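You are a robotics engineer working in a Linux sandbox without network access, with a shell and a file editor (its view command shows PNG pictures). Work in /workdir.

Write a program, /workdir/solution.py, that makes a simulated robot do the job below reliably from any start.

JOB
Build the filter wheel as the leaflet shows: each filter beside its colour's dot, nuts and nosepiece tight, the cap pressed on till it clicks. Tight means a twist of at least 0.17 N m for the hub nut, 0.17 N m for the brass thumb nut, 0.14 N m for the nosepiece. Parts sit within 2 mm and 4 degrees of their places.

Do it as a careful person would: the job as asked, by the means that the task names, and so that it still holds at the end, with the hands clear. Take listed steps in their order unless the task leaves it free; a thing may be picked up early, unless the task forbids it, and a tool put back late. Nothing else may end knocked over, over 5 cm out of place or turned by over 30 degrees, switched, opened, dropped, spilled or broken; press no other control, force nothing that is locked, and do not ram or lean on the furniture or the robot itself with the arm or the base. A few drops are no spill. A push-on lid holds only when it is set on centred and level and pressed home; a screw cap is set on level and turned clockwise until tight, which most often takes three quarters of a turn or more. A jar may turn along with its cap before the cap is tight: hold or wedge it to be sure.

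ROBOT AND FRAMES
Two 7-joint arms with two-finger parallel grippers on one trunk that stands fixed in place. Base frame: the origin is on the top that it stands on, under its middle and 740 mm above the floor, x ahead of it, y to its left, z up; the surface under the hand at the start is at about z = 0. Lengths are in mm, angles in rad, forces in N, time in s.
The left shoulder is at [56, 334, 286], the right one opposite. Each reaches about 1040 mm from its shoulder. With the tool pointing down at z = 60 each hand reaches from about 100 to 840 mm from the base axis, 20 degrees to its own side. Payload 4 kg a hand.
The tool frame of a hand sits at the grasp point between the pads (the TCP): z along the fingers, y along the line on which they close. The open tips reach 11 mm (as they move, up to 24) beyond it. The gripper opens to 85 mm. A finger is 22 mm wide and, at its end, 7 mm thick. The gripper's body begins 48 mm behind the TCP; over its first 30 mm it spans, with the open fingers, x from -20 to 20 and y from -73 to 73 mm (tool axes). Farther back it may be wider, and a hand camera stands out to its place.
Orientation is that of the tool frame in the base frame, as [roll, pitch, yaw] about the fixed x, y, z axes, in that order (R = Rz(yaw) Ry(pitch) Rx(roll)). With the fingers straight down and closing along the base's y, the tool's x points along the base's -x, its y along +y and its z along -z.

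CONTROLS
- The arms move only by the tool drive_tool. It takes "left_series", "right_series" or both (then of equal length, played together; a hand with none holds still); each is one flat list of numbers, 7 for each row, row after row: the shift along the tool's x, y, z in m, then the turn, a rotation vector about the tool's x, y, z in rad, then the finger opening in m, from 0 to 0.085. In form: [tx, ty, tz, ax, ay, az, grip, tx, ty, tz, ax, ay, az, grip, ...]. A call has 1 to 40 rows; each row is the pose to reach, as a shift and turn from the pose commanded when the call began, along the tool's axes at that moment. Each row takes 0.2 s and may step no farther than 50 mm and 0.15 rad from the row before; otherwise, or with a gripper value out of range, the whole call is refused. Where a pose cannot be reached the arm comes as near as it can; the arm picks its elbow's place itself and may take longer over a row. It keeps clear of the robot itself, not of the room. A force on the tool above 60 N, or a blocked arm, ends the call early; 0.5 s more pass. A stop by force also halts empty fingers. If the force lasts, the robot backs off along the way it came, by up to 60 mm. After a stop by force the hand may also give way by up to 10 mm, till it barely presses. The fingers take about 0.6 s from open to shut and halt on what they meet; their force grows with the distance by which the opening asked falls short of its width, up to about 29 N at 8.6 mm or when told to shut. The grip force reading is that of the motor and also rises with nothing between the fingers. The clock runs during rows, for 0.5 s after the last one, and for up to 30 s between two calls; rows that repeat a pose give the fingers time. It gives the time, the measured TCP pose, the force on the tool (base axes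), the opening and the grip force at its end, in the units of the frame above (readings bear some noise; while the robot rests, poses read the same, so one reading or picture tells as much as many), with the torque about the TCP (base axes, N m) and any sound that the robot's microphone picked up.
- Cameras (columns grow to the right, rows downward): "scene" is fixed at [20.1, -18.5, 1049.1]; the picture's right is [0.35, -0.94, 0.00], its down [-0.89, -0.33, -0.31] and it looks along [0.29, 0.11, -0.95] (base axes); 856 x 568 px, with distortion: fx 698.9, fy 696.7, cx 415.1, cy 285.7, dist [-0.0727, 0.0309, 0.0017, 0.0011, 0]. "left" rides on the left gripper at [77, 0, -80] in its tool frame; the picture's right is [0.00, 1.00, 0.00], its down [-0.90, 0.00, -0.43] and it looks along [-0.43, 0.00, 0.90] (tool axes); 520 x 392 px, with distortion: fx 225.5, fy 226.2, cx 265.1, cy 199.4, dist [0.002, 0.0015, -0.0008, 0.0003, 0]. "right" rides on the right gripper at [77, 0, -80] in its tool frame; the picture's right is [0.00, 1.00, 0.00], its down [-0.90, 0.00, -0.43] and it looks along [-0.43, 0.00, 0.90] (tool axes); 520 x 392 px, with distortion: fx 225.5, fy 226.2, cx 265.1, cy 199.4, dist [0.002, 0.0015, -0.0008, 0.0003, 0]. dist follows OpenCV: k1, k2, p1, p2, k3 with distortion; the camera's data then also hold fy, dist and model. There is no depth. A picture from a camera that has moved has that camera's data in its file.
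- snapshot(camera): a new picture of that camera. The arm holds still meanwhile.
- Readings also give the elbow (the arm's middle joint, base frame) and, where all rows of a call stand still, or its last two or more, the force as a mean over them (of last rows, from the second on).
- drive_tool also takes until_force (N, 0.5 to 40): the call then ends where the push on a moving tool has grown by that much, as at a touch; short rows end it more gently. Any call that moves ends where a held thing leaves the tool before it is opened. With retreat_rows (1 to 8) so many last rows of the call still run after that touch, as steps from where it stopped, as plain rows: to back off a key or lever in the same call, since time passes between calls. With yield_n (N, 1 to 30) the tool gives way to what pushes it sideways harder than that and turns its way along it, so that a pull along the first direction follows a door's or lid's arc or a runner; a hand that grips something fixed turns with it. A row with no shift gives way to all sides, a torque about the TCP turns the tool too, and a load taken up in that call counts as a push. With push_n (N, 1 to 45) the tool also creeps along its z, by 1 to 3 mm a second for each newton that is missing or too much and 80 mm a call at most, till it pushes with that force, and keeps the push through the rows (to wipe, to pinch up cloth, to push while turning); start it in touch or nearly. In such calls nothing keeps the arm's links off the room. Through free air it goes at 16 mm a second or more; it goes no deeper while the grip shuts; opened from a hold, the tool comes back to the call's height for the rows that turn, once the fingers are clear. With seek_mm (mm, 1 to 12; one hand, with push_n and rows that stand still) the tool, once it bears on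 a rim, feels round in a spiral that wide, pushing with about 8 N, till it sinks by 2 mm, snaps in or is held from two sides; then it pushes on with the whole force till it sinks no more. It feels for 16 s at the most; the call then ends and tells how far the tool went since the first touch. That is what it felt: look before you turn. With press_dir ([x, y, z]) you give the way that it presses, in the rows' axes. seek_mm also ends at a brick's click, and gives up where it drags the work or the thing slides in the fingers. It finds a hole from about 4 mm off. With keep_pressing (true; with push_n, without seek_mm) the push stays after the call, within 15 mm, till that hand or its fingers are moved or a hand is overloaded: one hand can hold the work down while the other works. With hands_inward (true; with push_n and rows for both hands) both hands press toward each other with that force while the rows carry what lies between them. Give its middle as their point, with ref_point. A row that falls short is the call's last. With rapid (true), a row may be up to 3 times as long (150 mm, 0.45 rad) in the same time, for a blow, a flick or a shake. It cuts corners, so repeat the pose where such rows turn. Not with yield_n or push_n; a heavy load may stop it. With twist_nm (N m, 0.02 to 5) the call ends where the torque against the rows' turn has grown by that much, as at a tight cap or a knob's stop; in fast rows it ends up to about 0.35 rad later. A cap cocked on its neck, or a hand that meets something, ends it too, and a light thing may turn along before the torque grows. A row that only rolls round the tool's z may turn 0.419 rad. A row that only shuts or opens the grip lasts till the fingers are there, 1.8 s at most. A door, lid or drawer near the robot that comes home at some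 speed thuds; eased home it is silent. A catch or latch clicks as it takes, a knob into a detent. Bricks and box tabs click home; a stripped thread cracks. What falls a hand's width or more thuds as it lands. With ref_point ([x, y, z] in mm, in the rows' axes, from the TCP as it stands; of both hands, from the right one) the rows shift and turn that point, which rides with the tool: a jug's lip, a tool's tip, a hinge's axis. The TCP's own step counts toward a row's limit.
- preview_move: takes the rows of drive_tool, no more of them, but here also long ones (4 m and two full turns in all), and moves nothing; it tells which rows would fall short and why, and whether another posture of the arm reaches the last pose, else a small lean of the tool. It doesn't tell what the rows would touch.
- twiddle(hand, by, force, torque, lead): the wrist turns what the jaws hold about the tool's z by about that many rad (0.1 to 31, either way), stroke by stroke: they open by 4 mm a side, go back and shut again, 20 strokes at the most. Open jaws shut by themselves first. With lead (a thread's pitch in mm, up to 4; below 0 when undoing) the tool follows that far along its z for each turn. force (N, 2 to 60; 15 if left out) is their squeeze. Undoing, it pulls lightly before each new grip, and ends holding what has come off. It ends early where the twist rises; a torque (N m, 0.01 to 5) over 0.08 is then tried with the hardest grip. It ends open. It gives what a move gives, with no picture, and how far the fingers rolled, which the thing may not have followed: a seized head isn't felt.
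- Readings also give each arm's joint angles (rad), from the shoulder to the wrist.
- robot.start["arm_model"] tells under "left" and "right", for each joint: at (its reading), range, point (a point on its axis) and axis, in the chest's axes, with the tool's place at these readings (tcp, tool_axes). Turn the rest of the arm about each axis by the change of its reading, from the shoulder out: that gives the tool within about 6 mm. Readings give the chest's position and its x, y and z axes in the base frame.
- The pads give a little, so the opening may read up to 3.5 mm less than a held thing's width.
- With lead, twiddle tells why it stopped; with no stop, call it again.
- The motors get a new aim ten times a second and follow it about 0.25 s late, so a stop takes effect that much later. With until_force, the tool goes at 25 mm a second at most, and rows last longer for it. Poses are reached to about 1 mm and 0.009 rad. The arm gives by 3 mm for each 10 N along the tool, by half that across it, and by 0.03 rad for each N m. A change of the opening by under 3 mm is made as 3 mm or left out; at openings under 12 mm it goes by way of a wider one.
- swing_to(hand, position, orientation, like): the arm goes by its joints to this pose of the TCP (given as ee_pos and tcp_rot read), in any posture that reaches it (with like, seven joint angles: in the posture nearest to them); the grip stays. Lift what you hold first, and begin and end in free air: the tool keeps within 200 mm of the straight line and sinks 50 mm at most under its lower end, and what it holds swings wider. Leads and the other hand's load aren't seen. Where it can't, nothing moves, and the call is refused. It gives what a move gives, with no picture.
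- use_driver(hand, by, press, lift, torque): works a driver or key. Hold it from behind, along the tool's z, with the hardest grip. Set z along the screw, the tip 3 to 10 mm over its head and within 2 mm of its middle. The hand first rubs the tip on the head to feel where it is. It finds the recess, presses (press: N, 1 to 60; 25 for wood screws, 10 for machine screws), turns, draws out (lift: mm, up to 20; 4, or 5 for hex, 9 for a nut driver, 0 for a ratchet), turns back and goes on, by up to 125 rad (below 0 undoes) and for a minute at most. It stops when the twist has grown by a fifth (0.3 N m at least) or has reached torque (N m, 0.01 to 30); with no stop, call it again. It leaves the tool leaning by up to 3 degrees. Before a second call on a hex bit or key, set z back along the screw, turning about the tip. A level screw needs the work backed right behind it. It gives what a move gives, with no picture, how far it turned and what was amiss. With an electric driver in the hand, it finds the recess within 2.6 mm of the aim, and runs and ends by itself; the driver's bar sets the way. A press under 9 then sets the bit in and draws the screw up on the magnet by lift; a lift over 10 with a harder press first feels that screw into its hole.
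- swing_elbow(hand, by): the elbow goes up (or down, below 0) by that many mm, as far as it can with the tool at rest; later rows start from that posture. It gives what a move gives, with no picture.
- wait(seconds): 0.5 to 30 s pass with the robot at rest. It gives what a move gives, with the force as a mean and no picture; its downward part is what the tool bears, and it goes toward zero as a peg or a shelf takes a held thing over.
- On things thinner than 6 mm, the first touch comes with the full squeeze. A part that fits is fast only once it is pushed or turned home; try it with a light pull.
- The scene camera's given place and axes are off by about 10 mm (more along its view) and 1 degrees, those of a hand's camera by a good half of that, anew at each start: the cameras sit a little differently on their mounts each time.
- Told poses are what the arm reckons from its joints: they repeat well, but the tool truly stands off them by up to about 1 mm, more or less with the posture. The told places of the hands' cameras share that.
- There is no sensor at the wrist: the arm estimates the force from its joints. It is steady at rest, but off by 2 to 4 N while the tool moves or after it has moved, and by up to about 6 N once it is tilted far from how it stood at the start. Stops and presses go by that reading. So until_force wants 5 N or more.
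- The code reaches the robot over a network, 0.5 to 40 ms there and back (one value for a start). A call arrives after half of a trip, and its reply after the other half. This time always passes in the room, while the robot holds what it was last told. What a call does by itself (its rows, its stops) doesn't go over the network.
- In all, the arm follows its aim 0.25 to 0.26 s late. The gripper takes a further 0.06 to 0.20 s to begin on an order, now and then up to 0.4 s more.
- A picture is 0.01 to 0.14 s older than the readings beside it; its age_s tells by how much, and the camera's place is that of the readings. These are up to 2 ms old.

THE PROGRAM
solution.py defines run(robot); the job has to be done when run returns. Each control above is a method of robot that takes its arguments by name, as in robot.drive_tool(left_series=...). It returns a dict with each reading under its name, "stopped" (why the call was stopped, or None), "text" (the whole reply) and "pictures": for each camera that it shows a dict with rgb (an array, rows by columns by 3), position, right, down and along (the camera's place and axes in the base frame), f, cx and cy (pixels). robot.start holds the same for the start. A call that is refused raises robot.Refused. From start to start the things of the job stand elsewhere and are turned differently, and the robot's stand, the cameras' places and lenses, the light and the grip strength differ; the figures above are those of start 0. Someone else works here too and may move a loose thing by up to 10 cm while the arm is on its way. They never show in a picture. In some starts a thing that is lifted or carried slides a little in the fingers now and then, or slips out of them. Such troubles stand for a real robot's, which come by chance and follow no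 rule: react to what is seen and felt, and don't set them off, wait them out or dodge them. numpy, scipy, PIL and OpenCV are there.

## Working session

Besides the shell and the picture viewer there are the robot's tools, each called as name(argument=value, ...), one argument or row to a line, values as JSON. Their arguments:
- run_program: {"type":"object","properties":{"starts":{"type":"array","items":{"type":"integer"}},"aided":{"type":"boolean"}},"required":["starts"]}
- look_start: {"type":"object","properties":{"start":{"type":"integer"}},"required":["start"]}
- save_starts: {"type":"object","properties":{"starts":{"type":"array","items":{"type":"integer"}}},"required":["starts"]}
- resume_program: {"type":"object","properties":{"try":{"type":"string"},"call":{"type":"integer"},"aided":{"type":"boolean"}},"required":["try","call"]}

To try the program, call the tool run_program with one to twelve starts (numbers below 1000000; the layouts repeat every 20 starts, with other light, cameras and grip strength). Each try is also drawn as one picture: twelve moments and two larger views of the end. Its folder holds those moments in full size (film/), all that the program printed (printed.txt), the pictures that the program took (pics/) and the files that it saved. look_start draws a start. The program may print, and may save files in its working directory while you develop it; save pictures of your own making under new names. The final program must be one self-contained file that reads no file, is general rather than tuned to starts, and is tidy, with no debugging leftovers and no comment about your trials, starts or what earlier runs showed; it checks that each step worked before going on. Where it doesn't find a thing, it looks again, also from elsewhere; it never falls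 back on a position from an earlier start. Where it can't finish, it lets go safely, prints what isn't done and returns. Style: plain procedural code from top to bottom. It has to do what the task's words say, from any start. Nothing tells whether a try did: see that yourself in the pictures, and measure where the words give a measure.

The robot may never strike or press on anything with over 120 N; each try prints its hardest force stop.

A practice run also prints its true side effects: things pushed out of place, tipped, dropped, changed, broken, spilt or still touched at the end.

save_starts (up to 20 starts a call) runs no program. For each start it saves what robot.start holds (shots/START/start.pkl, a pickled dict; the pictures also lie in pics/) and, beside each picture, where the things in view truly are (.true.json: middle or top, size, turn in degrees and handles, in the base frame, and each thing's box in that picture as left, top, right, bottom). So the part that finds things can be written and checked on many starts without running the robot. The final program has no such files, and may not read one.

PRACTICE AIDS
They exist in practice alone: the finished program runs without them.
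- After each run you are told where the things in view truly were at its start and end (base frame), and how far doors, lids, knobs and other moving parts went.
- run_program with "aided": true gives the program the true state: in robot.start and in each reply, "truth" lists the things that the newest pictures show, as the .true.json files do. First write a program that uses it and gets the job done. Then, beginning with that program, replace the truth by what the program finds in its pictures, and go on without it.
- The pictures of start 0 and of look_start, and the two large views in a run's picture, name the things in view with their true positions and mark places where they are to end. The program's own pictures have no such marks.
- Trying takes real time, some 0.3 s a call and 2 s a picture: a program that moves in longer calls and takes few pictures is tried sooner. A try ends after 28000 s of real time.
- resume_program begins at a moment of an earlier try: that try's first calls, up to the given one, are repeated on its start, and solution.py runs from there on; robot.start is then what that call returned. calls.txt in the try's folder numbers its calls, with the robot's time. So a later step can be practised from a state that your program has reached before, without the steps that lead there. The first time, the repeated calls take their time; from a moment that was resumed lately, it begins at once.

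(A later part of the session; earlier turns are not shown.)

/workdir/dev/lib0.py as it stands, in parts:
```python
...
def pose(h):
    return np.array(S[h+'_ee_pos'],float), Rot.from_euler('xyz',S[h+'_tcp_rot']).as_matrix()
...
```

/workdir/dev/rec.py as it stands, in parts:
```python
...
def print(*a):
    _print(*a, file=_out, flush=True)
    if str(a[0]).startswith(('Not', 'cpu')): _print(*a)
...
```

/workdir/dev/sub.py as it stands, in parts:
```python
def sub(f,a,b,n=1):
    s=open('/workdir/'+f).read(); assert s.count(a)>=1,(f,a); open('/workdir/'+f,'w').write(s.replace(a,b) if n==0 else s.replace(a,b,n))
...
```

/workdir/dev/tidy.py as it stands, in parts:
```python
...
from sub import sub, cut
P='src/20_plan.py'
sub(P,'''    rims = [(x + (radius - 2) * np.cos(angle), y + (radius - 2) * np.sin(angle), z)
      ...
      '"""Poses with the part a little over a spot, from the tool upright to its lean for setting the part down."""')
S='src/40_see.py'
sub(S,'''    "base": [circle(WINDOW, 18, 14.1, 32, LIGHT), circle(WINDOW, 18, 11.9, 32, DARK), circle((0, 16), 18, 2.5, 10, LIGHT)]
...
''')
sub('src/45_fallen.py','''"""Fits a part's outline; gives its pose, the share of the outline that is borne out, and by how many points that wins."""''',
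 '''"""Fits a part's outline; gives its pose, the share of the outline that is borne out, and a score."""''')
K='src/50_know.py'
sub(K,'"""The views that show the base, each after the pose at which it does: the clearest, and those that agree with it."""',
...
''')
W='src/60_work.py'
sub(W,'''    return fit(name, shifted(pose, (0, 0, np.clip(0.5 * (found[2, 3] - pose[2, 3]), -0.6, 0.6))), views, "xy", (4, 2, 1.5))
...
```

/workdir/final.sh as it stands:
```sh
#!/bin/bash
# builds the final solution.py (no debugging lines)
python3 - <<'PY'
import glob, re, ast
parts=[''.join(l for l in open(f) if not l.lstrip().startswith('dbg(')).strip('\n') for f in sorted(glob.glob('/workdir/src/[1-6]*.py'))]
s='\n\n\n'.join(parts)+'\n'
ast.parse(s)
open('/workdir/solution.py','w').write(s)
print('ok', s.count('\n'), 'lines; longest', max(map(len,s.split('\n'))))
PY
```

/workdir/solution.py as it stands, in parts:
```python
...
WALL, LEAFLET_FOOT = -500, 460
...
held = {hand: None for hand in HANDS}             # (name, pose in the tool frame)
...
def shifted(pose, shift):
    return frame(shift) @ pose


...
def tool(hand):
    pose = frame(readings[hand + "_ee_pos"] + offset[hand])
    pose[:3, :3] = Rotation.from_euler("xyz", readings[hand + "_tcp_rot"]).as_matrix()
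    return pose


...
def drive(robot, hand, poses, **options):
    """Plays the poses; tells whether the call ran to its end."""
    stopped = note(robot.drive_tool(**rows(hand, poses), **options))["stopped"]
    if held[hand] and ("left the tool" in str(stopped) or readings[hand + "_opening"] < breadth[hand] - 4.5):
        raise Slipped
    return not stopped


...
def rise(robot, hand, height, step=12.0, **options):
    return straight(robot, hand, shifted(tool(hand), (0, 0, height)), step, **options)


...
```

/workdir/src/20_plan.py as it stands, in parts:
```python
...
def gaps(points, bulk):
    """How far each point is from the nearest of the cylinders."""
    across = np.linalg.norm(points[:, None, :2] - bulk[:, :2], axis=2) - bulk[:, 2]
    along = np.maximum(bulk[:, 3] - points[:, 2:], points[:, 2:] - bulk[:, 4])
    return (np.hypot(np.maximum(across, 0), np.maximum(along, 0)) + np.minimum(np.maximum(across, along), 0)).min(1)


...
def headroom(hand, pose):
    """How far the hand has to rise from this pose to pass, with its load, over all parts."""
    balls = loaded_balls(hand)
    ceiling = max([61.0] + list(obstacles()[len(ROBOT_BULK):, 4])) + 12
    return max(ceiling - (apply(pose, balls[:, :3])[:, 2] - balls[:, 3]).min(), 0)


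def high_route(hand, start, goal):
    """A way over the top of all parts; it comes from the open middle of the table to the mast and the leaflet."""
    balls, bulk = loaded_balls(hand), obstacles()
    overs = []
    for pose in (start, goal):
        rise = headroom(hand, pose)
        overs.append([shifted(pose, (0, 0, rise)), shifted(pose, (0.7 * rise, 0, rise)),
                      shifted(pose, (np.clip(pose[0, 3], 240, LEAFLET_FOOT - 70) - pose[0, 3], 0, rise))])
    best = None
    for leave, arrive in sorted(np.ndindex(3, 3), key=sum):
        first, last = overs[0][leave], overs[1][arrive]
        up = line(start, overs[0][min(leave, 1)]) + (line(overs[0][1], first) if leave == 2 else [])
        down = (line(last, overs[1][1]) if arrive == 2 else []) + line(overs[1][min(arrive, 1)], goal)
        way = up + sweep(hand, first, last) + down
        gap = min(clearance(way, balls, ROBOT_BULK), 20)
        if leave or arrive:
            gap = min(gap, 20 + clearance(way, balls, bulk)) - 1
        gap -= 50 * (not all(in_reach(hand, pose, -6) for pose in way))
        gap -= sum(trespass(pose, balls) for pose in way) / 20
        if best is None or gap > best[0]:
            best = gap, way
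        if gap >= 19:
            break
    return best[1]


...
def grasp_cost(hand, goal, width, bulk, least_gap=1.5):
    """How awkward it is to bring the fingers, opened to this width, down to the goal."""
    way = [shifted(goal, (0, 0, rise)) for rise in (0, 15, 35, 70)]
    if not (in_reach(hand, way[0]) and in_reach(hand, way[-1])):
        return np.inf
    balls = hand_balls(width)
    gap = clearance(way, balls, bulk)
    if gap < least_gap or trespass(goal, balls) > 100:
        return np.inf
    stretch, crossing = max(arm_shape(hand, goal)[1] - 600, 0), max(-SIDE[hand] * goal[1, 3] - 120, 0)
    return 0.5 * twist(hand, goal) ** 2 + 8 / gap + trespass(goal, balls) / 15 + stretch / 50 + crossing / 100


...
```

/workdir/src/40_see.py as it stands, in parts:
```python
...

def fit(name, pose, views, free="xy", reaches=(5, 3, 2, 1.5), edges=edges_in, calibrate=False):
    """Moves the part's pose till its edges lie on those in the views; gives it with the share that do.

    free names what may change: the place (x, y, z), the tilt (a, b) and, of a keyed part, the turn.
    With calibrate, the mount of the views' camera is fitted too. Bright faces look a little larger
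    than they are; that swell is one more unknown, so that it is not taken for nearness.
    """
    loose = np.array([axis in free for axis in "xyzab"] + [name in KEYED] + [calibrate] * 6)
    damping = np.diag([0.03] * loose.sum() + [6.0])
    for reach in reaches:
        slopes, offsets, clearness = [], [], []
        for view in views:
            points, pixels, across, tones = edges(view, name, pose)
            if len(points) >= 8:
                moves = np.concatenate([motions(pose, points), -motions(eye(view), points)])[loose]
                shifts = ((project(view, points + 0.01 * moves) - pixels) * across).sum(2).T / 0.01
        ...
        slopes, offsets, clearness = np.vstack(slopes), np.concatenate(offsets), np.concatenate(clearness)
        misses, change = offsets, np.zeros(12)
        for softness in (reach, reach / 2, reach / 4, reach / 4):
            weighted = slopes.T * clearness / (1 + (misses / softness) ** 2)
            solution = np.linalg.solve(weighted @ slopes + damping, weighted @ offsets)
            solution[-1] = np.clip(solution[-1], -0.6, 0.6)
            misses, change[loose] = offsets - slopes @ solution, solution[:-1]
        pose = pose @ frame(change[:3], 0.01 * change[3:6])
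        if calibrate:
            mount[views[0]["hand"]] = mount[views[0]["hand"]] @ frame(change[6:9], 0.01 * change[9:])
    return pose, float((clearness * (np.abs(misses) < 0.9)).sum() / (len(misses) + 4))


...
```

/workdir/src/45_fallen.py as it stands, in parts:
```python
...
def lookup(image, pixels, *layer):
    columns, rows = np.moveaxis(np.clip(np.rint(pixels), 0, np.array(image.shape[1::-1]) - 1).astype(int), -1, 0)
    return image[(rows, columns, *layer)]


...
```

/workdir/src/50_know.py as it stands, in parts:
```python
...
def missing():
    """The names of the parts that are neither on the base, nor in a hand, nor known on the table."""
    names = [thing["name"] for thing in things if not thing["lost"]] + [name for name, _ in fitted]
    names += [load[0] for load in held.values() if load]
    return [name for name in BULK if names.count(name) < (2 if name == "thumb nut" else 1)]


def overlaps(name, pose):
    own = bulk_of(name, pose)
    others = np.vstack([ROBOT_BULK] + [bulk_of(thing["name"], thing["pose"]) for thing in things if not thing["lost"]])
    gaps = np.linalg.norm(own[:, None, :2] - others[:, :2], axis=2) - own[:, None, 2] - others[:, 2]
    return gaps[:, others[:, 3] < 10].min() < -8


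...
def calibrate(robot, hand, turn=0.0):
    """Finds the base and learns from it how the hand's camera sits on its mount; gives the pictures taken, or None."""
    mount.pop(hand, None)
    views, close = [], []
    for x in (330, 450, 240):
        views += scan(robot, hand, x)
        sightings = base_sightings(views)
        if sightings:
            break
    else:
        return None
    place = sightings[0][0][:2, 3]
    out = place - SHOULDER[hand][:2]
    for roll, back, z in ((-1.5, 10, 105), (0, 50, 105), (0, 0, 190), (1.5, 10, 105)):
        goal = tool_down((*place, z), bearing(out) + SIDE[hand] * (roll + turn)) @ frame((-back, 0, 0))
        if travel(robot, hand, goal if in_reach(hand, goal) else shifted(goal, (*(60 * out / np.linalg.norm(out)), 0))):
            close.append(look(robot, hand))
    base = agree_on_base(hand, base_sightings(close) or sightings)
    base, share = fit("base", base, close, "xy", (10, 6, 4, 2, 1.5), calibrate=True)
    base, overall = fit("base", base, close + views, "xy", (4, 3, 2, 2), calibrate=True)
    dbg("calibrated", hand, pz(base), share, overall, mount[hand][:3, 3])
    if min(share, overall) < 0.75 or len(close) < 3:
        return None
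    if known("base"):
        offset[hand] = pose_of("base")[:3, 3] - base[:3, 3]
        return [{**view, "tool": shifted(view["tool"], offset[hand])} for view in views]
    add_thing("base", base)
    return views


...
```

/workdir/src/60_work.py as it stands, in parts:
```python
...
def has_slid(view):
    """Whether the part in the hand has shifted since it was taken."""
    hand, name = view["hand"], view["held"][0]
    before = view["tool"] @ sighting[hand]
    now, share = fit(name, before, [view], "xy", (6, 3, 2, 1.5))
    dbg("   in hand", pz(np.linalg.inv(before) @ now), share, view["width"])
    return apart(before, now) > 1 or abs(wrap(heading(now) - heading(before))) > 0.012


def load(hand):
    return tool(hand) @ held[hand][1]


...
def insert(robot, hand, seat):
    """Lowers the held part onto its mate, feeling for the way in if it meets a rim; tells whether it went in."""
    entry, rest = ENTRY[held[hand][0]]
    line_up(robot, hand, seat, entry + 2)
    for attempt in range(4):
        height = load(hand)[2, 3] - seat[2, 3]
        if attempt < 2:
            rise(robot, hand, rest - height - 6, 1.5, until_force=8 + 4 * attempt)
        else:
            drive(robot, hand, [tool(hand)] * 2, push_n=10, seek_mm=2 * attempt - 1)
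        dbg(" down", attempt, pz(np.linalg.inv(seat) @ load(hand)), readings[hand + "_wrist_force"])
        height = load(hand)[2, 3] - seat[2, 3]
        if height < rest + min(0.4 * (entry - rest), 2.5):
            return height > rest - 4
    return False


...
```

```bash
cd /workdir && cat > dev/tidy2.py <<'EOF'
import sys; sys.path.insert(0,'dev')
from sub import sub, cut
P='src/20_plan.py'
sub(P,'''        rise = headroom(hand, pose)
        overs.append([shifted(pose, (0, 0, rise)), shifted(pose, (0.7 * rise, 0, rise)),
                      shifted(pose, (np.clip(pose[0, 3], 240, LEAFLET_FOOT - 70) - pose[0, 3], 0, rise))])
''','''        lift = headroom(hand, pose)
        overs.append([shifted(pose, (0, 0, lift)), shifted(pose, (0.7 * lift, 0, lift)),
                      shifted(pose, (np.clip(pose[0, 3], 240, LEAFLET_FOOT - 70) - pose[0, 3], 0, lift))])
''')
sub(P,'way = [shifted(goal, (0, 0, rise)) for rise in (0, 15, 35, 70)]','way = [shifted(goal, (0, 0, up)) for up in (0, 15, 35, 70)]')
S='src/40_see.py'
sub(S,'edges=edges_in, calibrate=False):','edges=edges_in, with_mount=False):')
sub(S,'    With calibrate, the mount of the views\' camera is fitted too. Bright faces look a little larger\n    than they are; that swell is one more unknown, so that it is not taken for nearness.',
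      '    with_mount fits the mount of the views\' camera too. Bright faces look a little larger than they\n    are; that swell is one more unknown, so that it is not taken for nearness.')
sub(S,'[calibrate] * 6','[with_mount] * 6')
sub(S,'        if calibrate:\n','        if with_mount:\n')
K='src/50_know.py'
sub(K,'calibrate=True','with_mount=True',0)
sub('src/45_fallen.py','''    columns, rows = np.moveaxis(np.clip(np.rint(pixels), 0, np.array(image.shape[1::-1]) - 1).astype(int), -1, 0)
    return image[(rows, columns, *layer)]''','''    column, row = np.moveaxis(np.clip(np.rint(pixels), 0, np.array(image.shape[1::-1]) - 1).astype(int), -1, 0)
    return image[(row, column, *layer)]''')
sub(K,'names += [load[0] for load in held.values() if load]','names += [part[0] for part in held.values() if part]')
sub(K,'''    gaps = np.linalg.norm(own[:, None, :2] - others[:, :2], axis=2) - own[:, None, 2] - others[:, 2]
    return gaps[:, others[:, 3] < 10].min() < -8''','''    room = np.linalg.norm(own[:, None, :2] - others[:, :2], axis=2) - own[:, None, 2] - others[:, 2]
    return room[:, others[:, 3] < 10].min() < -8''')
W='src/60_work.py'
sub(W,'''    now, share = fit(name, before, [view], "xy", (6, 3, 2, 1.5))
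    dbg("   in hand", pz(np.linalg.inv(before) @ now), share, view["width"])''','''    now, _ = fit(name, before, [view], "xy", (6, 3, 2, 1.5))
    dbg("   in hand", pz(np.linalg.inv(before) @ now), _, view["width"])''')
sub(W,'''    for attempt in range(4):
        height = load(hand)[2, 3] - seat[2, 3]
        if attempt < 2:
            rise(robot, hand, rest - height - 6, 1.5, until_force=8 + 4 * attempt)
        else:
            drive(robot, hand, [tool(hand)] * 2, push_n=10, seek_mm=2 * attempt - 1)
        dbg(" down", attempt,''','''    for go in range(4):
        height = load(hand)[2, 3] - seat[2, 3]
        if go < 2:
            rise(robot, hand, rest - height - 6, 1.5, until_force=8 + 4 * go)
        else:
            drive(robot, hand, [tool(hand)] * 2, push_n=10, seek_mm=2 * go - 1)
        dbg(" down", go,''')
EOF
python3 dev/tidy2.py && ./final.sh && python3 dev/lint.py; grep -n calibrate solution.py; cat dev/fin.py; ls runs | tail -12
```

```text
ok 1732 lines; longest 120
unused top ['run']
undefined in lookup {'layer'}
1186:def calibrate(robot, hand, turn=0.0):
1704:        taken = calibrate(robot, hand) or calibrate(robot, hand, turn=0.5)
import sys,pickle,glob,os,numpy as np
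# last true pose of each part, against its place
ANG={"red": -90, "orange": -30, "yellow": 30,"green": 90, "blue": 150, "purple": 210}
for d in sorted(glob.glob(f'/workdir/runs/{sys.argv[1]}*')):
    L=pickle.load(open(d+'/log.pkl','rb'));last={}
    for i,(n,kw,r) in enumerate(L):
        if isinstance(r,dict):
            for th in r.get('truth') or []: last[th['name']]=(i,th)
    if not last: continue
    b=last['drive base'][1];out=[]
    for k,(i,th) in last.items():
        if k in('drive base','filter wheel leaflet','brass thumb nut'): continue
        a=np.radians(b['yaw']);R=np.array([[np.cos(a),np.sin(a)],[-np.sin(a),np.cos(a)]])
        p=R@(np.array(th['centre'][:2])-b['centre'][:2]);w=k.split()[0];extra=''
        if k.endswith(' filter'):
            q=np.radians(ANG[w]);p=np.array([[np.cos(q),np.sin(q)],[-np.sin(q),np.cos(q)]])@p-(40,0)
        elif 'nose' in k or 'cap' in k: p=p-(0,-40)
        elif 'nut' not in k: extra=' yaw%+d'%((th['yaw']-b['yaw']+180)%360-180)
        out.append('%s@%d(%.1f,%.1f) z%d t%d%s'%(k.split()[-1 if 'filter' not in k.split()[-1] else 0],i,*p,th['centre'][2],th['tilt'],extra))
    print(os.path.basename(d),'; '.join(out))
024_start96
024_start97
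024_start98
024_start99
025_start100
025_start101
025_start102
025_start104
025_start96
025_start97
025_start98
025_start99
```

run_program(
  starts=[105,106,107,108,109,110,111,112,113,114],
)

```text
start 105: the program ran to its end; ended at 1516 s after 459 calls; force stops 0; side effects: none; picture: runs/026_start105/film.png
truly, at the start (base frame, mm): drive base middle [217.0, -100.0, 31.0], turned -114.0 degrees; filter carousel middle [449.0, 51.0, 9.0], turned 169.0 degrees; red filter middle [222.0, 94.0, 8.0], turned 72.0 degrees; orange filter middle [277.0, 53.0, 8.0], turned -166.0 degrees; yellow filter middle [291.0, 107.0, 8.0], turned 139.0 degrees; green filter middle [349.0, 21.0, 8.0], turned 72.0 degrees; blue filter middle [141.0, 242.0, 8.0], turned -5.0 degrees; purple filter middle [263.0, 181.0, 8.0], turned -18.0 degrees; black keeper plate middle [209.0, -283.0, 7.0], turned 100.0 degrees; red wheel cover middle [431.0, -179.0, 24.0], turned 139.0 degrees; hub nut middle [320.0, -384.0, 6.0], turned 105.0 degrees; brass thumb nut middle [448.0, -331.0, 6.0], turned 134.0 degrees; brass thumb nut middle [382.0, -360.0, 6.0], turned -104.0 degrees; nosepiece middle [480.0, 171.0, 20.0], turned 118.0 degrees; yellow dust cap middle [549.0, -396.0, 7.0], turned -121.0 degrees; filter wheel leaflet middle [655.0, -112.0, 133.0], turned -90.0 degrees
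truly, at the end (base frame, mm): drive base middle [216.0, -99.0, 31.0], turned -114.0 degrees; red filter middle [180.0, -84.0, 29.0], turned 46.0 degrees; black keeper plate middle [216.0, -99.0, 44.0], turned -114.0 degrees; red wheel cover middle [216.0, -100.0, 42.0], turned -114.0 degrees; brass thumb nut middle [246.0, -34.0, 52.0], turned -158.0 degrees; brass thumb nut middle [187.0, -165.0, 52.0], turned -133.0 degrees; nosepiece middle [179.0, -83.0, 67.0], turned 111.0 degrees; yellow dust cap middle [179.0, -83.0, 83.0], turned -39.0 degrees
The filter wheel is built.

start 106: the program ran to its end; ended at 1606 s after 475 calls; force stops 0; side effects: none; picture: runs/026_start106/film.png
truly, at the start (base frame, mm): drive base middle [258.0, -47.0, 31.0], turned 173.0 degrees; filter carousel middle [451.0, 11.0, 9.0], turned 44.0 degrees; orange filter middle [343.0, 124.0, 8.0], turned -84.0 degrees; yellow filter middle [407.0, 218.0, 8.0], turned 75.0 degrees; green filter middle [224.0, 204.0, 8.0], turned -84.0 degrees; blue filter middle [236.0, 345.0, 8.0], turned 43.0 degrees; purple filter middle [257.0, 73.0, 8.0], turned -96.0 degrees; black keeper plate middle [288.0, -205.0, 7.0], turned 96.0 degrees; red wheel cover middle [464.0, -192.0, 24.0], turned -91.0 degrees; brass thumb nut middle [318.0, -307.0, 6.0], turned -53.0 degrees; brass thumb nut middle [424.0, -369.0, 6.0], turned -55.0 degrees; nosepiece middle [468.0, 263.0, 20.0], turned 114.0 degrees; yellow dust cap middle [487.0, -328.0, 7.0], turned 159.0 degrees; filter wheel leaflet middle [659.0, 0.0, 133.0], turned -90.0 degrees
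truly, at the end (base frame, mm): drive base middle [258.0, -47.0, 31.0], turned 173.0 degrees; red filter middle [263.0, -7.0, 29.0], turned -97.0 degrees; black keeper plate middle [259.0, -47.0, 44.0], turned 173.0 degrees; red wheel cover middle [258.0, -47.0, 42.0], turned 173.0 degrees; brass thumb nut middle [187.0, -38.0, 52.0], turned -89.0 degrees; brass thumb nut middle [330.0, -56.0, 52.0], turned -69.0 degrees; nosepiece middle [263.0, -7.0, 67.0], turned 64.0 degrees; yellow dust cap middle [263.0, -7.0, 83.0], turned 151.0 degrees
The filter wheel is built.

start 107: the program ran to its end; ended at 1609 s after 453 calls; force stops 0; side effects: none; picture: runs/026_start107/film.png
truly, at the start (base frame, mm): drive base middle [414.0, -10.0, 31.0], turned -94.0 degrees; filter carousel middle [462.0, 191.0, 9.0], turned -69.0 degrees; red filter middle [237.0, 83.0, 8.0], turned 126.0 degrees; orange filter middle [304.0, 93.0, 8.0], turned -106.0 degrees; yellow filter middle [366.0, 307.0, 8.0], turned -113.0 degrees; green filter middle [320.0, 150.0, 8.0], turned -71.0 degrees; blue filter middle [193.0, 277.0, 8.0], turned 159.0 degrees; purple filter middle [174.0, 160.0, 8.0], turned 137.0 degrees; black keeper plate middle [83.0, -148.0, 7.0], turned 76.0 degrees; red wheel cover middle [480.0, -239.0, 24.0], turned -91.0 degrees; hub nut middle [325.0, -316.0, 6.0], turned 101.0 degrees; brass thumb nut middle [346.0, -222.0, 6.0], turned -76.0 degrees; brass thumb nut middle [302.0, -399.0, 6.0], turned 69.0 degrees; nosepiece middle [537.0, 377.0, 20.0], turned -138.0 degrees; yellow dust cap middle [409.0, -366.0, 7.0], turned 21.0 degrees; filter wheel leaflet middle [659.0, 0.0, 133.0], turned -90.0 degrees
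truly, at the end (base frame, mm): drive base middle [413.0, -9.0, 31.0], turned -94.0 degrees; red filter middle [372.0, -6.0, 29.0], turned 107.0 degrees; black keeper plate middle [413.0, -9.0, 44.0], turned -94.0 degrees; red wheel cover middle [413.0, -9.0, 42.0], turned -94.0 degrees; brass thumb nut middle [407.0, -81.0, 52.0], turned -59.0 degrees; brass thumb nut middle [418.0, 63.0, 52.0], turned 163.0 degrees; nosepiece middle [373.0, -6.0, 67.0], turned 144.0 degrees; yellow dust cap middle [373.0, -6.0, 83.0], turned 62.0 degrees
The filter wheel is built.

start 108: the program ran to its end; ended at 1514 s after 465 calls; force stops 0; side effects: none; picture: runs/026_start108/film.png
truly, at the start (base frame, mm): drive base middle [370.0, 55.0, 31.0], turned -159.0 degrees; filter carousel middle [413.0, 272.0, 9.0], turned -17.0 degrees; red filter middle [97.0, 244.0, 8.0], turned 44.0 degrees; orange filter middle [183.0, 145.0, 8.0], turned -29.0 degrees; yellow filter middle [251.0, 357.0, 8.0], turned 98.0 degrees; green filter middle [181.0, 196.0, 8.0], turned -101.0 degrees; blue filter middle [143.0, 321.0, 8.0], turned 93.0 degrees; purple filter middle [240.0, 271.0, 8.0], turned -3.0 degrees; black keeper plate middle [169.0, -13.0, 7.0], turned 59.0 degrees; red wheel cover middle [415.0, -148.0, 24.0], turned 105.0 degrees; hub nut middle [267.0, -149.0, 6.0], turned -69.0 degrees; brass thumb nut middle [195.0, -200.0, 6.0], turned -110.0 degrees; brass thumb nut middle [225.0, -307.0, 6.0], turned -114.0 degrees; nosepiece middle [309.0, 467.0, 20.0], turned -123.0 degrees; yellow dust cap middle [367.0, -320.0, 7.0], turned -176.0 degrees; filter wheel leaflet middle [609.0, 50.0, 133.0], turned -90.0 degrees
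truly, at the end (base frame, mm): drive base middle [370.0, 56.0, 31.0], turned -159.0 degrees; red filter middle [355.0, 93.0, 29.0], turned 111.0 degrees; black keeper plate middle [370.0, 56.0, 44.0], turned -159.0 degrees; red wheel cover middle [369.0, 56.0, 42.0], turned -159.0 degrees; brass thumb nut middle [303.0, 30.0, 52.0], turned -57.0 degrees; brass thumb nut middle [437.0, 82.0, 52.0], turned -28.0 degrees; nosepiece middle [355.0, 94.0, 67.0], turned 142.0 degrees; yellow dust cap middle [355.0, 94.0, 83.0], turned -124.0 degrees
The filter wheel is built.

start 109: the program ran to its end; ended at 1528 s after 481 calls; force stops 0; side effects: none; picture: runs/026_start109/film.png
truly, at the start (base frame, mm): drive base middle [270.0, -42.0, 31.0], turned -90.0 degrees; filter carousel middle [366.0, 198.0, 9.0], turned 73.0 degrees; red filter middle [52.0, 170.0, 8.0], turned 103.0 degrees; orange filter middle [155.0, 34.0, 8.0], turned 158.0 degrees; yellow filter middle [179.0, 177.0, 8.0], turned -103.0 degrees; green filter middle [174.0, 96.0, 8.0], turned 86.0 degrees; blue filter middle [228.0, 295.0, 8.0], turned 21.0 degrees; purple filter middle [318.0, 91.0, 8.0], turned 104.0 degrees; black keeper plate middle [104.0, -157.0, 7.0], turned -28.0 degrees; red wheel cover middle [372.0, -254.0, 24.0], turned -92.0 degrees; hub nut middle [206.0, -189.0, 6.0], turned 1.0 degrees; brass thumb nut middle [219.0, -253.0, 6.0], turned -125.0 degrees; brass thumb nut middle [263.0, -251.0, 6.0], turned -162.0 degrees; nosepiece middle [248.0, 367.0, 20.0], turned 110.0 degrees; yellow dust cap middle [420.0, -446.0, 7.0], turned 6.0 degrees; filter wheel leaflet middle [559.0, 0.0, 133.0], turned -90.0 degrees
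truly, at the end (base frame, mm): drive base middle [269.0, -42.0, 31.0], turned -90.0 degrees; red wheel cover middle [269.0, -42.0, 42.0], turned -90.0 degrees; brass thumb nut middle [268.0, -114.0, 52.0], turned 122.0 degrees; brass thumb nut middle [269.0, 30.0, 52.0], turned -88.0 degrees; nosepiece middle [229.0, -41.0, 67.0], turned 5.0 degrees; yellow dust cap middle [229.0, -41.0, 83.0], turned 47.0 degrees
The filter wheel is built.

start 110: the program ran to its end; ended at 1870 s after 574 calls; force stops 0; side effects: none; picture: runs/026_start110/film.png
truly, at the start (base frame, mm): drive base middle [273.0, -24.0, 31.0], turned -173.0 degrees; filter carousel middle [450.0, 178.0, 9.0], turned -98.0 degrees; red filter middle [131.0, 177.0, 8.0], turned 74.0 degrees; orange filter middle [397.0, 10.0, 8.0], turned -77.0 degrees; yellow filter middle [375.0, 311.0, 8.0], turned -77.0 degrees; green filter middle [290.0, 165.0, 8.0], turned 25.0 degrees; blue filter middle [92.0, 224.0, 8.0], turned -179.0 degrees; purple filter middle [352.0, 160.0, 8.0], turned 60.0 degrees; black keeper plate middle [246.0, -229.0, 7.0], turned 36.0 degrees; red wheel cover middle [454.0, -178.0, 24.0], turned -95.0 degrees; hub nut middle [268.0, -385.0, 6.0], turned 1.0 degrees; brass thumb nut middle [192.0, -382.0, 6.0], turned -43.0 degrees; brass thumb nut middle [318.0, -345.0, 6.0], turned -63.0 degrees; nosepiece middle [468.0, 390.0, 20.0], turned 15.0 degrees; yellow dust cap middle [481.0, -330.0, 7.0], turned 66.0 degrees; filter wheel leaflet middle [659.0, 0.0, 133.0], turned -90.0 degrees
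truly, at the end (base frame, mm): drive base middle [273.0, -24.0, 31.0], turned -173.0 degrees; red filter middle [268.0, 16.0, 29.0], turned 41.0 degrees; black keeper plate middle [273.0, -24.0, 44.0], turned -173.0 degrees; red wheel cover middle [273.0, -24.0, 42.0], turned -174.0 degrees; brass thumb nut middle [344.0, -16.0, 52.0], turned -21.0 degrees; brass thumb nut middle [201.0, -33.0, 52.0], turned -104.0 degrees; nosepiece middle [269.0, 16.0, 67.0], turned -81.0 degrees; yellow dust cap middle [269.0, 16.0, 83.0], turned 72.0 degrees
The filter wheel is built.

start 111: the program ran to its end; ended at 1464 s after 422 calls; force stops 0; side effects: none; picture: runs/026_start111/film.png
truly, at the start (base frame, mm): drive base middle [223.0, 115.0, 31.0], turned 164.0 degrees; filter carousel middle [486.0, 530.0, 9.0], turned 7.0 degrees; red filter middle [451.0, 336.0, 8.0], turned -11.0 degrees; orange filter middle [458.0, 215.0, 8.0], turned 31.0 degrees; yellow filter middle [258.0, 327.0, 8.0], turned -135.0 degrees; green filter middle [261.0, 264.0, 8.0], turned -115.0 degrees; blue filter middle [318.0, 318.0, 8.0], turned -8.0 degrees; purple filter middle [520.0, 301.0, 8.0], turned 21.0 degrees; black keeper plate middle [308.0, -82.0, 7.0], turned -119.0 degrees; red wheel cover middle [471.0, 44.0, 24.0], turned 93.0 degrees; brass thumb nut middle [287.0, -252.0, 6.0], turned -166.0 degrees; brass thumb nut middle [424.0, -332.0, 6.0], turned -86.0 degrees; nosepiece middle [570.0, 388.0, 20.0], turned 131.0 degrees; yellow dust cap middle [450.0, -161.0, 7.0], turned 99.0 degrees; filter wheel leaflet middle [659.0, 100.0, 133.0], turned -90.0 degrees
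truly, at the end (base frame, mm): drive base middle [223.0, 115.0, 31.0], turned 163.0 degrees; red filter middle [236.0, 153.0, 30.0], turned -75.0 degrees; black keeper plate middle [223.0, 115.0, 44.0], turned 163.0 degrees; red wheel cover middle [223.0, 115.0, 42.0], turned 163.0 degrees; brass thumb nut middle [292.0, 94.0, 52.0], turned -113.0 degrees; brass thumb nut middle [154.0, 136.0, 52.0], turned -37.0 degrees; nosepiece middle [234.0, 153.0, 67.0], turned -3.0 degrees; yellow dust cap middle [234.0, 153.0, 83.0], turned 141.0 degrees
The filter wheel is built.

start 112: the program ran to its end; ended at 1468 s after 440 calls; force stops 0; side effects: none; picture: runs/026_start112/film.png
truly, at the start (base frame, mm): drive base middle [252.0, 10.0, 31.0], turned 64.0 degrees; filter carousel middle [460.0, 200.0, 9.0], turned -87.0 degrees; red filter middle [117.0, 133.0, 8.0], turned -9.0 degrees; orange filter middle [440.0, 59.0, 8.0], turned -28.0 degrees; yellow filter middle [469.0, 299.0, 8.0], turned 122.0 degrees; green filter middle [245.0, 180.0, 8.0], turned 71.0 degrees; blue filter middle [344.0, 327.0, 8.0], turned -85.0 degrees; purple filter middle [354.0, 147.0, 8.0], turned 68.0 degrees; black keeper plate middle [217.0, -201.0, 7.0], turned -142.0 degrees; red wheel cover middle [453.0, -211.0, 24.0], turned 87.0 degrees; hub nut middle [268.0, -348.0, 6.0], turned 13.0 degrees; brass thumb nut middle [381.0, -333.0, 6.0], turned -66.0 degrees; brass thumb nut middle [279.0, -409.0, 6.0], turned -101.0 degrees; nosepiece middle [386.0, 410.0, 20.0], turned 7.0 degrees; yellow dust cap middle [363.0, -441.0, 7.0], turned -66.0 degrees; filter wheel leaflet middle [655.0, -18.0, 133.0], turned -90.0 degrees
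truly, at the end (base frame, mm): drive base middle [252.0, 10.0, 31.0], turned 64.0 degrees; red filter middle [289.0, -7.0, 30.0], turned -19.0 degrees; black keeper plate middle [252.0, 10.0, 44.0], turned 64.0 degrees; red wheel cover middle [252.0, 11.0, 42.0], turned 64.0 degrees; brass thumb nut middle [284.0, 75.0, 52.0], turned -41.0 degrees; brass thumb nut middle [221.0, -55.0, 52.0], turned -27.0 degrees; nosepiece middle [288.0, -7.0, 67.0], turned -34.0 degrees; yellow dust cap middle [288.0, -7.0, 83.0], turned -47.0 degrees
The filter wheel is built.

start 113: the program ran to its end; ended at 1486 s after 463 calls; force stops 0; side effects: none; picture: runs/026_start113/film.png
truly, at the start (base frame, mm): drive base middle [337.0, 84.0, 31.0], turned -83.0 degrees; filter carousel middle [411.0, 313.0, 9.0], turned -70.0 degrees; red filter middle [160.0, 238.0, 8.0], turned 57.0 degrees; orange filter middle [210.0, 167.0, 8.0], turned -96.0 degrees; yellow filter middle [229.0, 425.0, 8.0], turned -133.0 degrees; green filter middle [299.0, 231.0, 8.0], turned -52.0 degrees; blue filter middle [165.0, 323.0, 8.0], turned 108.0 degrees; purple filter middle [274.0, 317.0, 8.0], turned -116.0 degrees; black keeper plate middle [165.0, 20.0, 7.0], turned 175.0 degrees; red wheel cover middle [392.0, -115.0, 24.0], turned -82.0 degrees; brass thumb nut middle [353.0, -235.0, 6.0], turned -116.0 degrees; brass thumb nut middle [460.0, -318.0, 6.0], turned 135.0 degrees; nosepiece middle [510.0, 429.0, 20.0], turned -70.0 degrees; yellow dust cap middle [451.0, -246.0, 7.0], turned -17.0 degrees; filter wheel leaflet middle [600.0, 34.0, 133.0], turned -89.0 degrees
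truly, at the end (base frame, mm): drive base middle [337.0, 84.0, 31.0], turned -83.0 degrees; red filter middle [297.0, 80.0, 30.0], turned 64.0 degrees; black keeper plate middle [337.0, 84.0, 44.0], turned -83.0 degrees; red wheel cover middle [337.0, 84.0, 42.0], turned -83.0 degrees; brass thumb nut middle [345.0, 13.0, 52.0], turned -70.0 degrees; brass thumb nut middle [328.0, 156.0, 52.0], turned -167.0 degrees; nosepiece middle [297.0, 79.0, 67.0], turned -90.0 degrees; yellow dust cap middle [297.0, 79.0, 83.0], turned 20.0 degrees
The filter wheel is built.

start 114: the program ran to its end; ended at 1587 s after 503 calls; force stops 0; side effects: none; picture: runs/026_start114/film.png
truly, at the start (base frame, mm): drive base middle [272.0, -86.0, 31.0], turned 47.0 degrees; filter carousel middle [444.0, 155.0, 9.0], turned -86.0 degrees; red filter middle [309.0, 116.0, 8.0], turned 167.0 degrees; orange filter middle [260.0, 110.0, 8.0], turned -14.0 degrees; yellow filter middle [402.0, 407.0, 8.0], turned 4.0 degrees; green filter middle [185.0, 200.0, 8.0], turned -39.0 degrees; blue filter middle [361.0, 296.0, 8.0], turned 47.0 degrees; purple filter middle [247.0, 166.0, 8.0], turned 104.0 degrees; black keeper plate middle [414.0, -477.0, 7.0], turned 177.0 degrees; red wheel cover middle [462.0, -220.0, 24.0], turned -93.0 degrees; hub nut middle [272.0, -239.0, 6.0], turned -117.0 degrees; brass thumb nut middle [313.0, -291.0, 6.0], turned 75.0 degrees; brass thumb nut middle [215.0, -417.0, 6.0], turned -154.0 degrees; nosepiece middle [567.0, 337.0, 20.0], turned 136.0 degrees; yellow dust cap middle [475.0, -370.0, 7.0], turned -99.0 degrees; filter wheel leaflet middle [654.0, 15.0, 133.0], turned -89.0 degrees
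truly, at the end (base frame, mm): drive base middle [273.0, -85.0, 31.0], turned 47.0 degrees; red filter middle [302.0, -113.0, 30.0], turned 124.0 degrees; black keeper plate middle [272.0, -86.0, 44.0], turned 47.0 degrees; red wheel cover middle [273.0, -85.0, 42.0], turned 47.0 degrees; brass thumb nut middle [322.0, -33.0, 52.0], turned 72.0 degrees; brass thumb nut middle [224.0, -138.0, 52.0], turned -119.0 degrees; nosepiece middle [302.0, -112.0, 67.0], turned 33.0 degrees; yellow dust cap middle [302.0, -112.0, 83.0], turned -52.0 degrees
The filter wheel is built.
```

```bash
cd /workdir && ls runs/026_start105 runs/026_start105/film && ls runs/026_start105/pics | wc -l && ls runs/026_start105/pics | head -8 && head -c 2500 runs/026_start105/calls.txt && echo ... && grep -n -i twiddle runs/026_start105/calls.txt | head -40 | cut -c1-400; for d in runs/026_*; do echo $d $(cat $d/printed.txt); done; md5sum solution.py
```

```text
runs/026_start105:
calls.txt
film
film.png
pics
printed.txt
solution.py

runs/026_start105/film:
00_0s.png
01_40s.png
02_114s.png
03_146s.png
04_208s.png
05_291s.png
06_409s.png
07_607s.png
08_929s.png
09_1099s.png
10_1309s.png
11_1516s.png
260
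000_left.json
000_left.png
000_right.json
000_right.png
000_scene.json
000_scene.png
007_left.json
007_left.png
1 7.1 s swing_to
2 13.6 s swing_to
3 17.3 s drive_tool
4 18.3 s drive_tool
5 18.3 s snapshot
6 20.1 s drive_tool
7 20.1 s snapshot
8 21.9 s drive_tool
9 21.9 s snapshot
10 23.7 s drive_tool
11 23.7 s snapshot
12 29.2 s drive_tool
13 31.1 s swing_elbow
14 31.1 s snapshot
15 34.5 s drive_tool
16 34.5 s snapshot
17 36.1 s drive_tool
18 36.1 s snapshot
19 39.5 s drive_tool
20 41.1 s swing_elbow
21 41.1 s snapshot
22 50.3 s drive_tool
23 53.9 s drive_tool
24 53.9 s snapshot
25 55.7 s drive_tool
26 55.7 s snapshot
27 57.5 s drive_tool
28 57.5 s snapshot
29 59.3 s drive_tool
30 59.3 s snapshot
31 63.5 s drive_tool
32 64.7 s swing_elbow
33 64.7 s snapshot
34 68.1 s drive_tool
35 68.1 s snapshot
36 69.8 s drive_tool
37 69.8 s snapshot
38 73.2 s drive_tool
39 73.2 s snapshot
40 79.6 s drive_tool
41 114.3 s drive_tool
42 114.4 s snapshot
43 116.8 s drive_tool
44 116.8 s snapshot
45 118.5 s drive_tool
46 119.8 s drive_tool
47 119.8 s snapshot
48 121.0 s drive_tool
49 126.5 s drive_tool
50 126.6 s snapshot
51 128.6 s drive_tool
52 128.6 s snapshot
53 129.6 s drive_tool
54 130.6 s drive_tool
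55 131.5 s drive_tool
56 132.5 s drive_tool
57 137.9 s drive_tool
58 139.1 s drive_tool
59 140.4 s drive_tool
60 140.5 s snapshot
61 142.0 s drive_tool
62 142.1 s snapshot
63 145.9 s drive_tool
64 146.8 s drive_tool
65 151.0 s drive_tool
66 151.0 s snapshot
67 153.4 s drive_tool
68 153.5 s snapshot
69 155.1 s drive_tool
70 156.2 s drive_tool
71 156.2 s snapshot
72 157.6 s drive_tool
73 160.8 s drive_tool
74 160.8 s snapshot
75 162.6 s drive_tool
76 162.7 s snapshot
77 163.7 s drive_tool
78 166.3 s drive_tool
79 167.4 s drive_tool
80 169.0 s drive_tool
81 169.0 s snapshot
82 170.4 s drive_tool
83 170.4 s snapshot
84 176.0 s drive_tool
85 180.4 s drive_tool
86 180.4 s snapshot
87 182.8 s drive_tool
88 182.8 s snapshot
89 184.4 s drive_tool
90 185.8 s drive_tool
91 185.8 s snapshot
92 187.0 s drive_tool
93 191.4 s drive_tool
94 191.5 s snapshot
95 192.8 s drive_tool
96 192.9 s snapshot
97 193.9 s drive_tool
98 194.8 s drive_tool
99 197.0 s drive_tool
100 198.1 s drive_tool
101 199.7 s drive_tool
102 199.7 s snapshot
103 200.9 s drive_tool
104 200.9 s snapshot
105 204.6 s drive_tool
106 208.3 s drive_tool
107 208.3 s snapshot
108 210.7 s drive_tool
109 210.8 s snapshot
110 212.4 s drive_tool
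111 213.7 s drive_tool
112 213.7 s snapshot
113 214.9 s drive_tool
114 219.8 s drive_tool
115 219.8 s snapshot
116 222.0 s drive_tool
117 222.0 s snapshot
118 223.1 s drive_tool
119 225.6 s drive_to...
255:255 449.8 s twiddle
257:257 479.2 s twiddle
259:259 509.0 s twiddle
261:261 538.8 s twiddle
263:263 568.2 s twiddle
265:265 606.7 s twiddle
267:267 623.9 s twiddle
269:269 637.5 s twiddle
271:271 651.7 s twiddle
338:338 789.4 s twiddle
340:340 824.2 s twiddle
342:342 858.9 s twiddle
344:344 893.7 s twiddle
346:346 928.7 s twiddle
349:349 972.8 s twiddle
351:351 986.9 s twiddle
353:353 1000.7 s twiddle
355:355 1014.1 s twiddle
377:377 1069.3 s twiddle
379:379 1099.0 s twiddle
381:381 1131.5 s twiddle
383:383 1161.3 s twiddle
385:385 1193.8 s twiddle
387:387 1238.9 s twiddle
389:389 1255.8 s twiddle
391:391 1269.8 s twiddle
393:393 1282.7 s twiddle
416:416 1342.9 s twiddle
418:418 1378.9 s twiddle
420:420 1420.6 s twiddle
422:422 1437.8 s twiddle
424:424 1451.7 s twiddle
426:426 1466.0 s twiddle
runs/026_start105 The filter wheel is built.
runs/026_start106 The filter wheel is built.
runs/026_start107 The filter wheel is built.
runs/026_start108 The filter wheel is built.
runs/026_start109 The filter wheel is built.
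runs/026_start110 The filter wheel is built.
runs/026_start111 The filter wheel is built.
runs/026_start112 The filter wheel is built.
runs/026_start113 The filter wheel is built.
runs/026_start114 The filter wheel is built.
e7bc6793385b8750565e3b1543dfcbd8  solution.py
```

View /workdir/runs/026_start110/film.png

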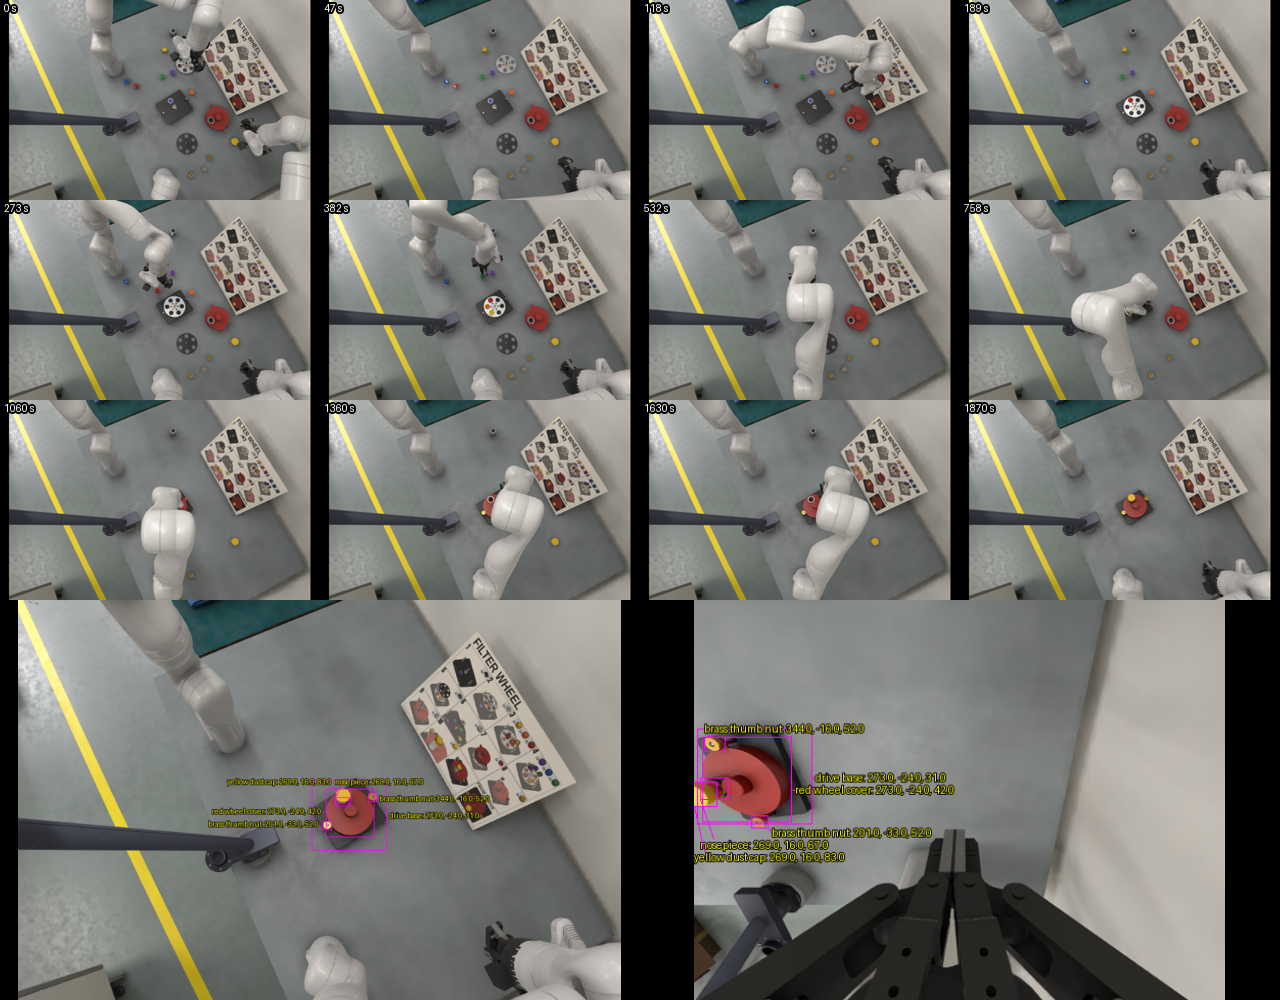

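```bash
cd /workdir && cat runs/026_start105/pics/007_left.json; echo; cat > dev/chk.py <<'EOF'
import json,glob,os,sys,re,cv2,numpy as np
BASE={105:(216,-99,-114),106:(258,-47,173),107:(413,-9,-94),108:(370,56,-159),109:(269,-42,-90),110:(273,-24,-173),111:(223,115,163),112:(252,10,64),113:(337,84,-83),114:(273,-85,47)}
def cam(f):
    j=json.load(open(f)); j=j.get('camera',j) if isinstance(j.get('camera'),dict) else j
    return j
for s,(bx,by,yaw) in BASE.items():
    d=f'runs/026_start{s}'
    calls=[l.split() for l in open(d+'/calls.txt')]
    tw=[int(c[0]) for c in calls if c[-1]=='twiddle']
    groups=[[tw[0]]]
    for t in tw[1:]:
        if t-groups[-1][-1]>6: groups.append([])
        groups[-1].append(t)
    pics=sorted((f for f in glob.glob(d+'/pics/*.json') if 'scene' not in f and '000_' not in f),key=lambda f:int(os.path.basename(f).split('_')[0]))
    hs=[(os.path.basename(f)[:-5],round(cam(f)['position'][2])) for f in pics]
    T={int(c[0]):float(c[1]) for c in calls}
    print(s,len(pics),'twiddle s:',[[round(T[t]-T[t-1]) for t in g] for g in groups])
    print('    high views after the survey:',[n for n,z in hs[16:] if z>255])
EOF
python3 dev/chk.py
```

```text
{"position": [330.6, 303.7, 281.6], "right": [-1.0, -0.0037, -0.0041], "down": [-0.0051, 0.9046, 0.4262], "along": [0.0021, 0.4263, -0.9046], "f": 225.5, "cx": 265.1, "cy": 199.4, "fy": 226.2, "dist": [0.002, 0.0015, -0.0008, 0.0003, 0], "model": "radial", "age_s": 0.032}
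105 127 twiddle s: [[23, 23, 24, 24, 23, 32, 13, 12, 13], [36, 34, 34, 34, 34, 42, 13, 12, 12], [23, 24, 26, 24, 26, 39, 13, 12, 12], [27, 30, 36, 14, 13, 13]]
    high views after the survey: ['322_right', '324_right', '327_right']
106 129 twiddle s: [[23, 24, 24, 23, 23, 35, 9, 13, 17, 12, 12, 12, 13], [34, 34, 34, 34, 34, 34, 12, 15, 12, 13], [34, 36, 34, 36, 36, 37, 15, 12, 17, 12, 14], [25, 30, 33, 14, 13, 13]]
    high views after the survey: ['076_right', '078_right', '082_right']
107 119 twiddle s: [[23, 23, 24, 24, 23, 34, 7, 13, 8, 12, 8, 12, 8, 12, 13, 13, 13], [23, 23, 24, 23, 23, 32, 18, 12, 13], [23, 23, 24, 28, 29, 35, 19, 12, 12, 16, 17, 12, 16, 12, 24], [26, 24, 35, 14, 13, 13]]
    high views after the survey: ['317_right', '319_right', '322_right']
108 128 twiddle s: [[23, 23, 24, 23, 24, 32, 13, 12, 17, 12, 12], [23, 23, 24, 23, 23, 32, 13, 12, 15], [23, 24, 24, 29, 30, 36, 7, 12, 12, 13, 12], [30, 25, 36, 13, 13, 14]]
    high views after the survey: []
109 136 twiddle s: [[23, 23, 24, 23, 24, 32, 15, 12, 13], [24, 23, 24, 24, 24, 32, 16, 12, 13], [23, 24, 23, 25, 27, 36, 16, 12, 13], [41, 40, 35, 13, 13, 12]]
    high views after the survey: ['374_right', '376_right', '381_right', '496_right', '498_right', '501_right']
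110 158 twiddle s: [[23, 24, 24, 24, 23, 32, 17, 12, 12, 12, 12], [36, 34, 33, 34, 34, 42, 14, 12, 12], [34, 34, 34, 34, 36, 36, 8, 12, 17, 12, 13, 12, 8, 13, 13], [30, 28, 36, 14, 13, 14]]
    high views after the survey: ['054_left', '056_left', '058_left', '061_left', '110_left', '112_left', '116_left', '145_left', '147_left', '151_left', '260_right', '263_right', '267_right', '498_right', '500_right', '503_right']
111 115 twiddle s: [[23, 24, 24, 24, 23, 33, 14, 12, 9, 12, 12], [33, 24, 24, 23, 24, 24, 12, 15, 12, 13], [23, 23, 24, 24, 26, 36, 13, 12, 26], [32, 28, 39, 13, 13, 13]]
    high views after the survey: []
112 121 twiddle s: [[23, 23, 23, 24, 23, 33, 12, 12, 12], [23, 24, 23, 23, 23, 32, 17, 12, 8, 12, 24], [23, 24, 24, 24, 23, 36, 15, 13, 13], [29, 26, 38, 13, 13, 12]]
    high views after the survey: []
113 125 twiddle s: [[23, 23, 24, 24, 24, 34, 15, 12, 8, 12, 14], [23, 23, 24, 23, 23, 32, 13, 12, 12], [23, 23, 24, 23, 28, 37, 14, 13, 12], [26, 27, 35, 13, 13, 13]]
    high views after the survey: ['056_left', '058_left', '060_left', '063_left']
114 137 twiddle s: [[23, 24, 23, 23, 23, 33, 7, 12, 13, 13, 13], [23, 23, 24, 24, 23, 32, 14, 12, 17, 12, 14], [34, 34, 35, 34, 35, 37, 15, 12, 12], [30, 29, 34, 14, 13, 12]]
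    high views after the survey: ['056_right', '093_right', '097_right', '100_right']
```

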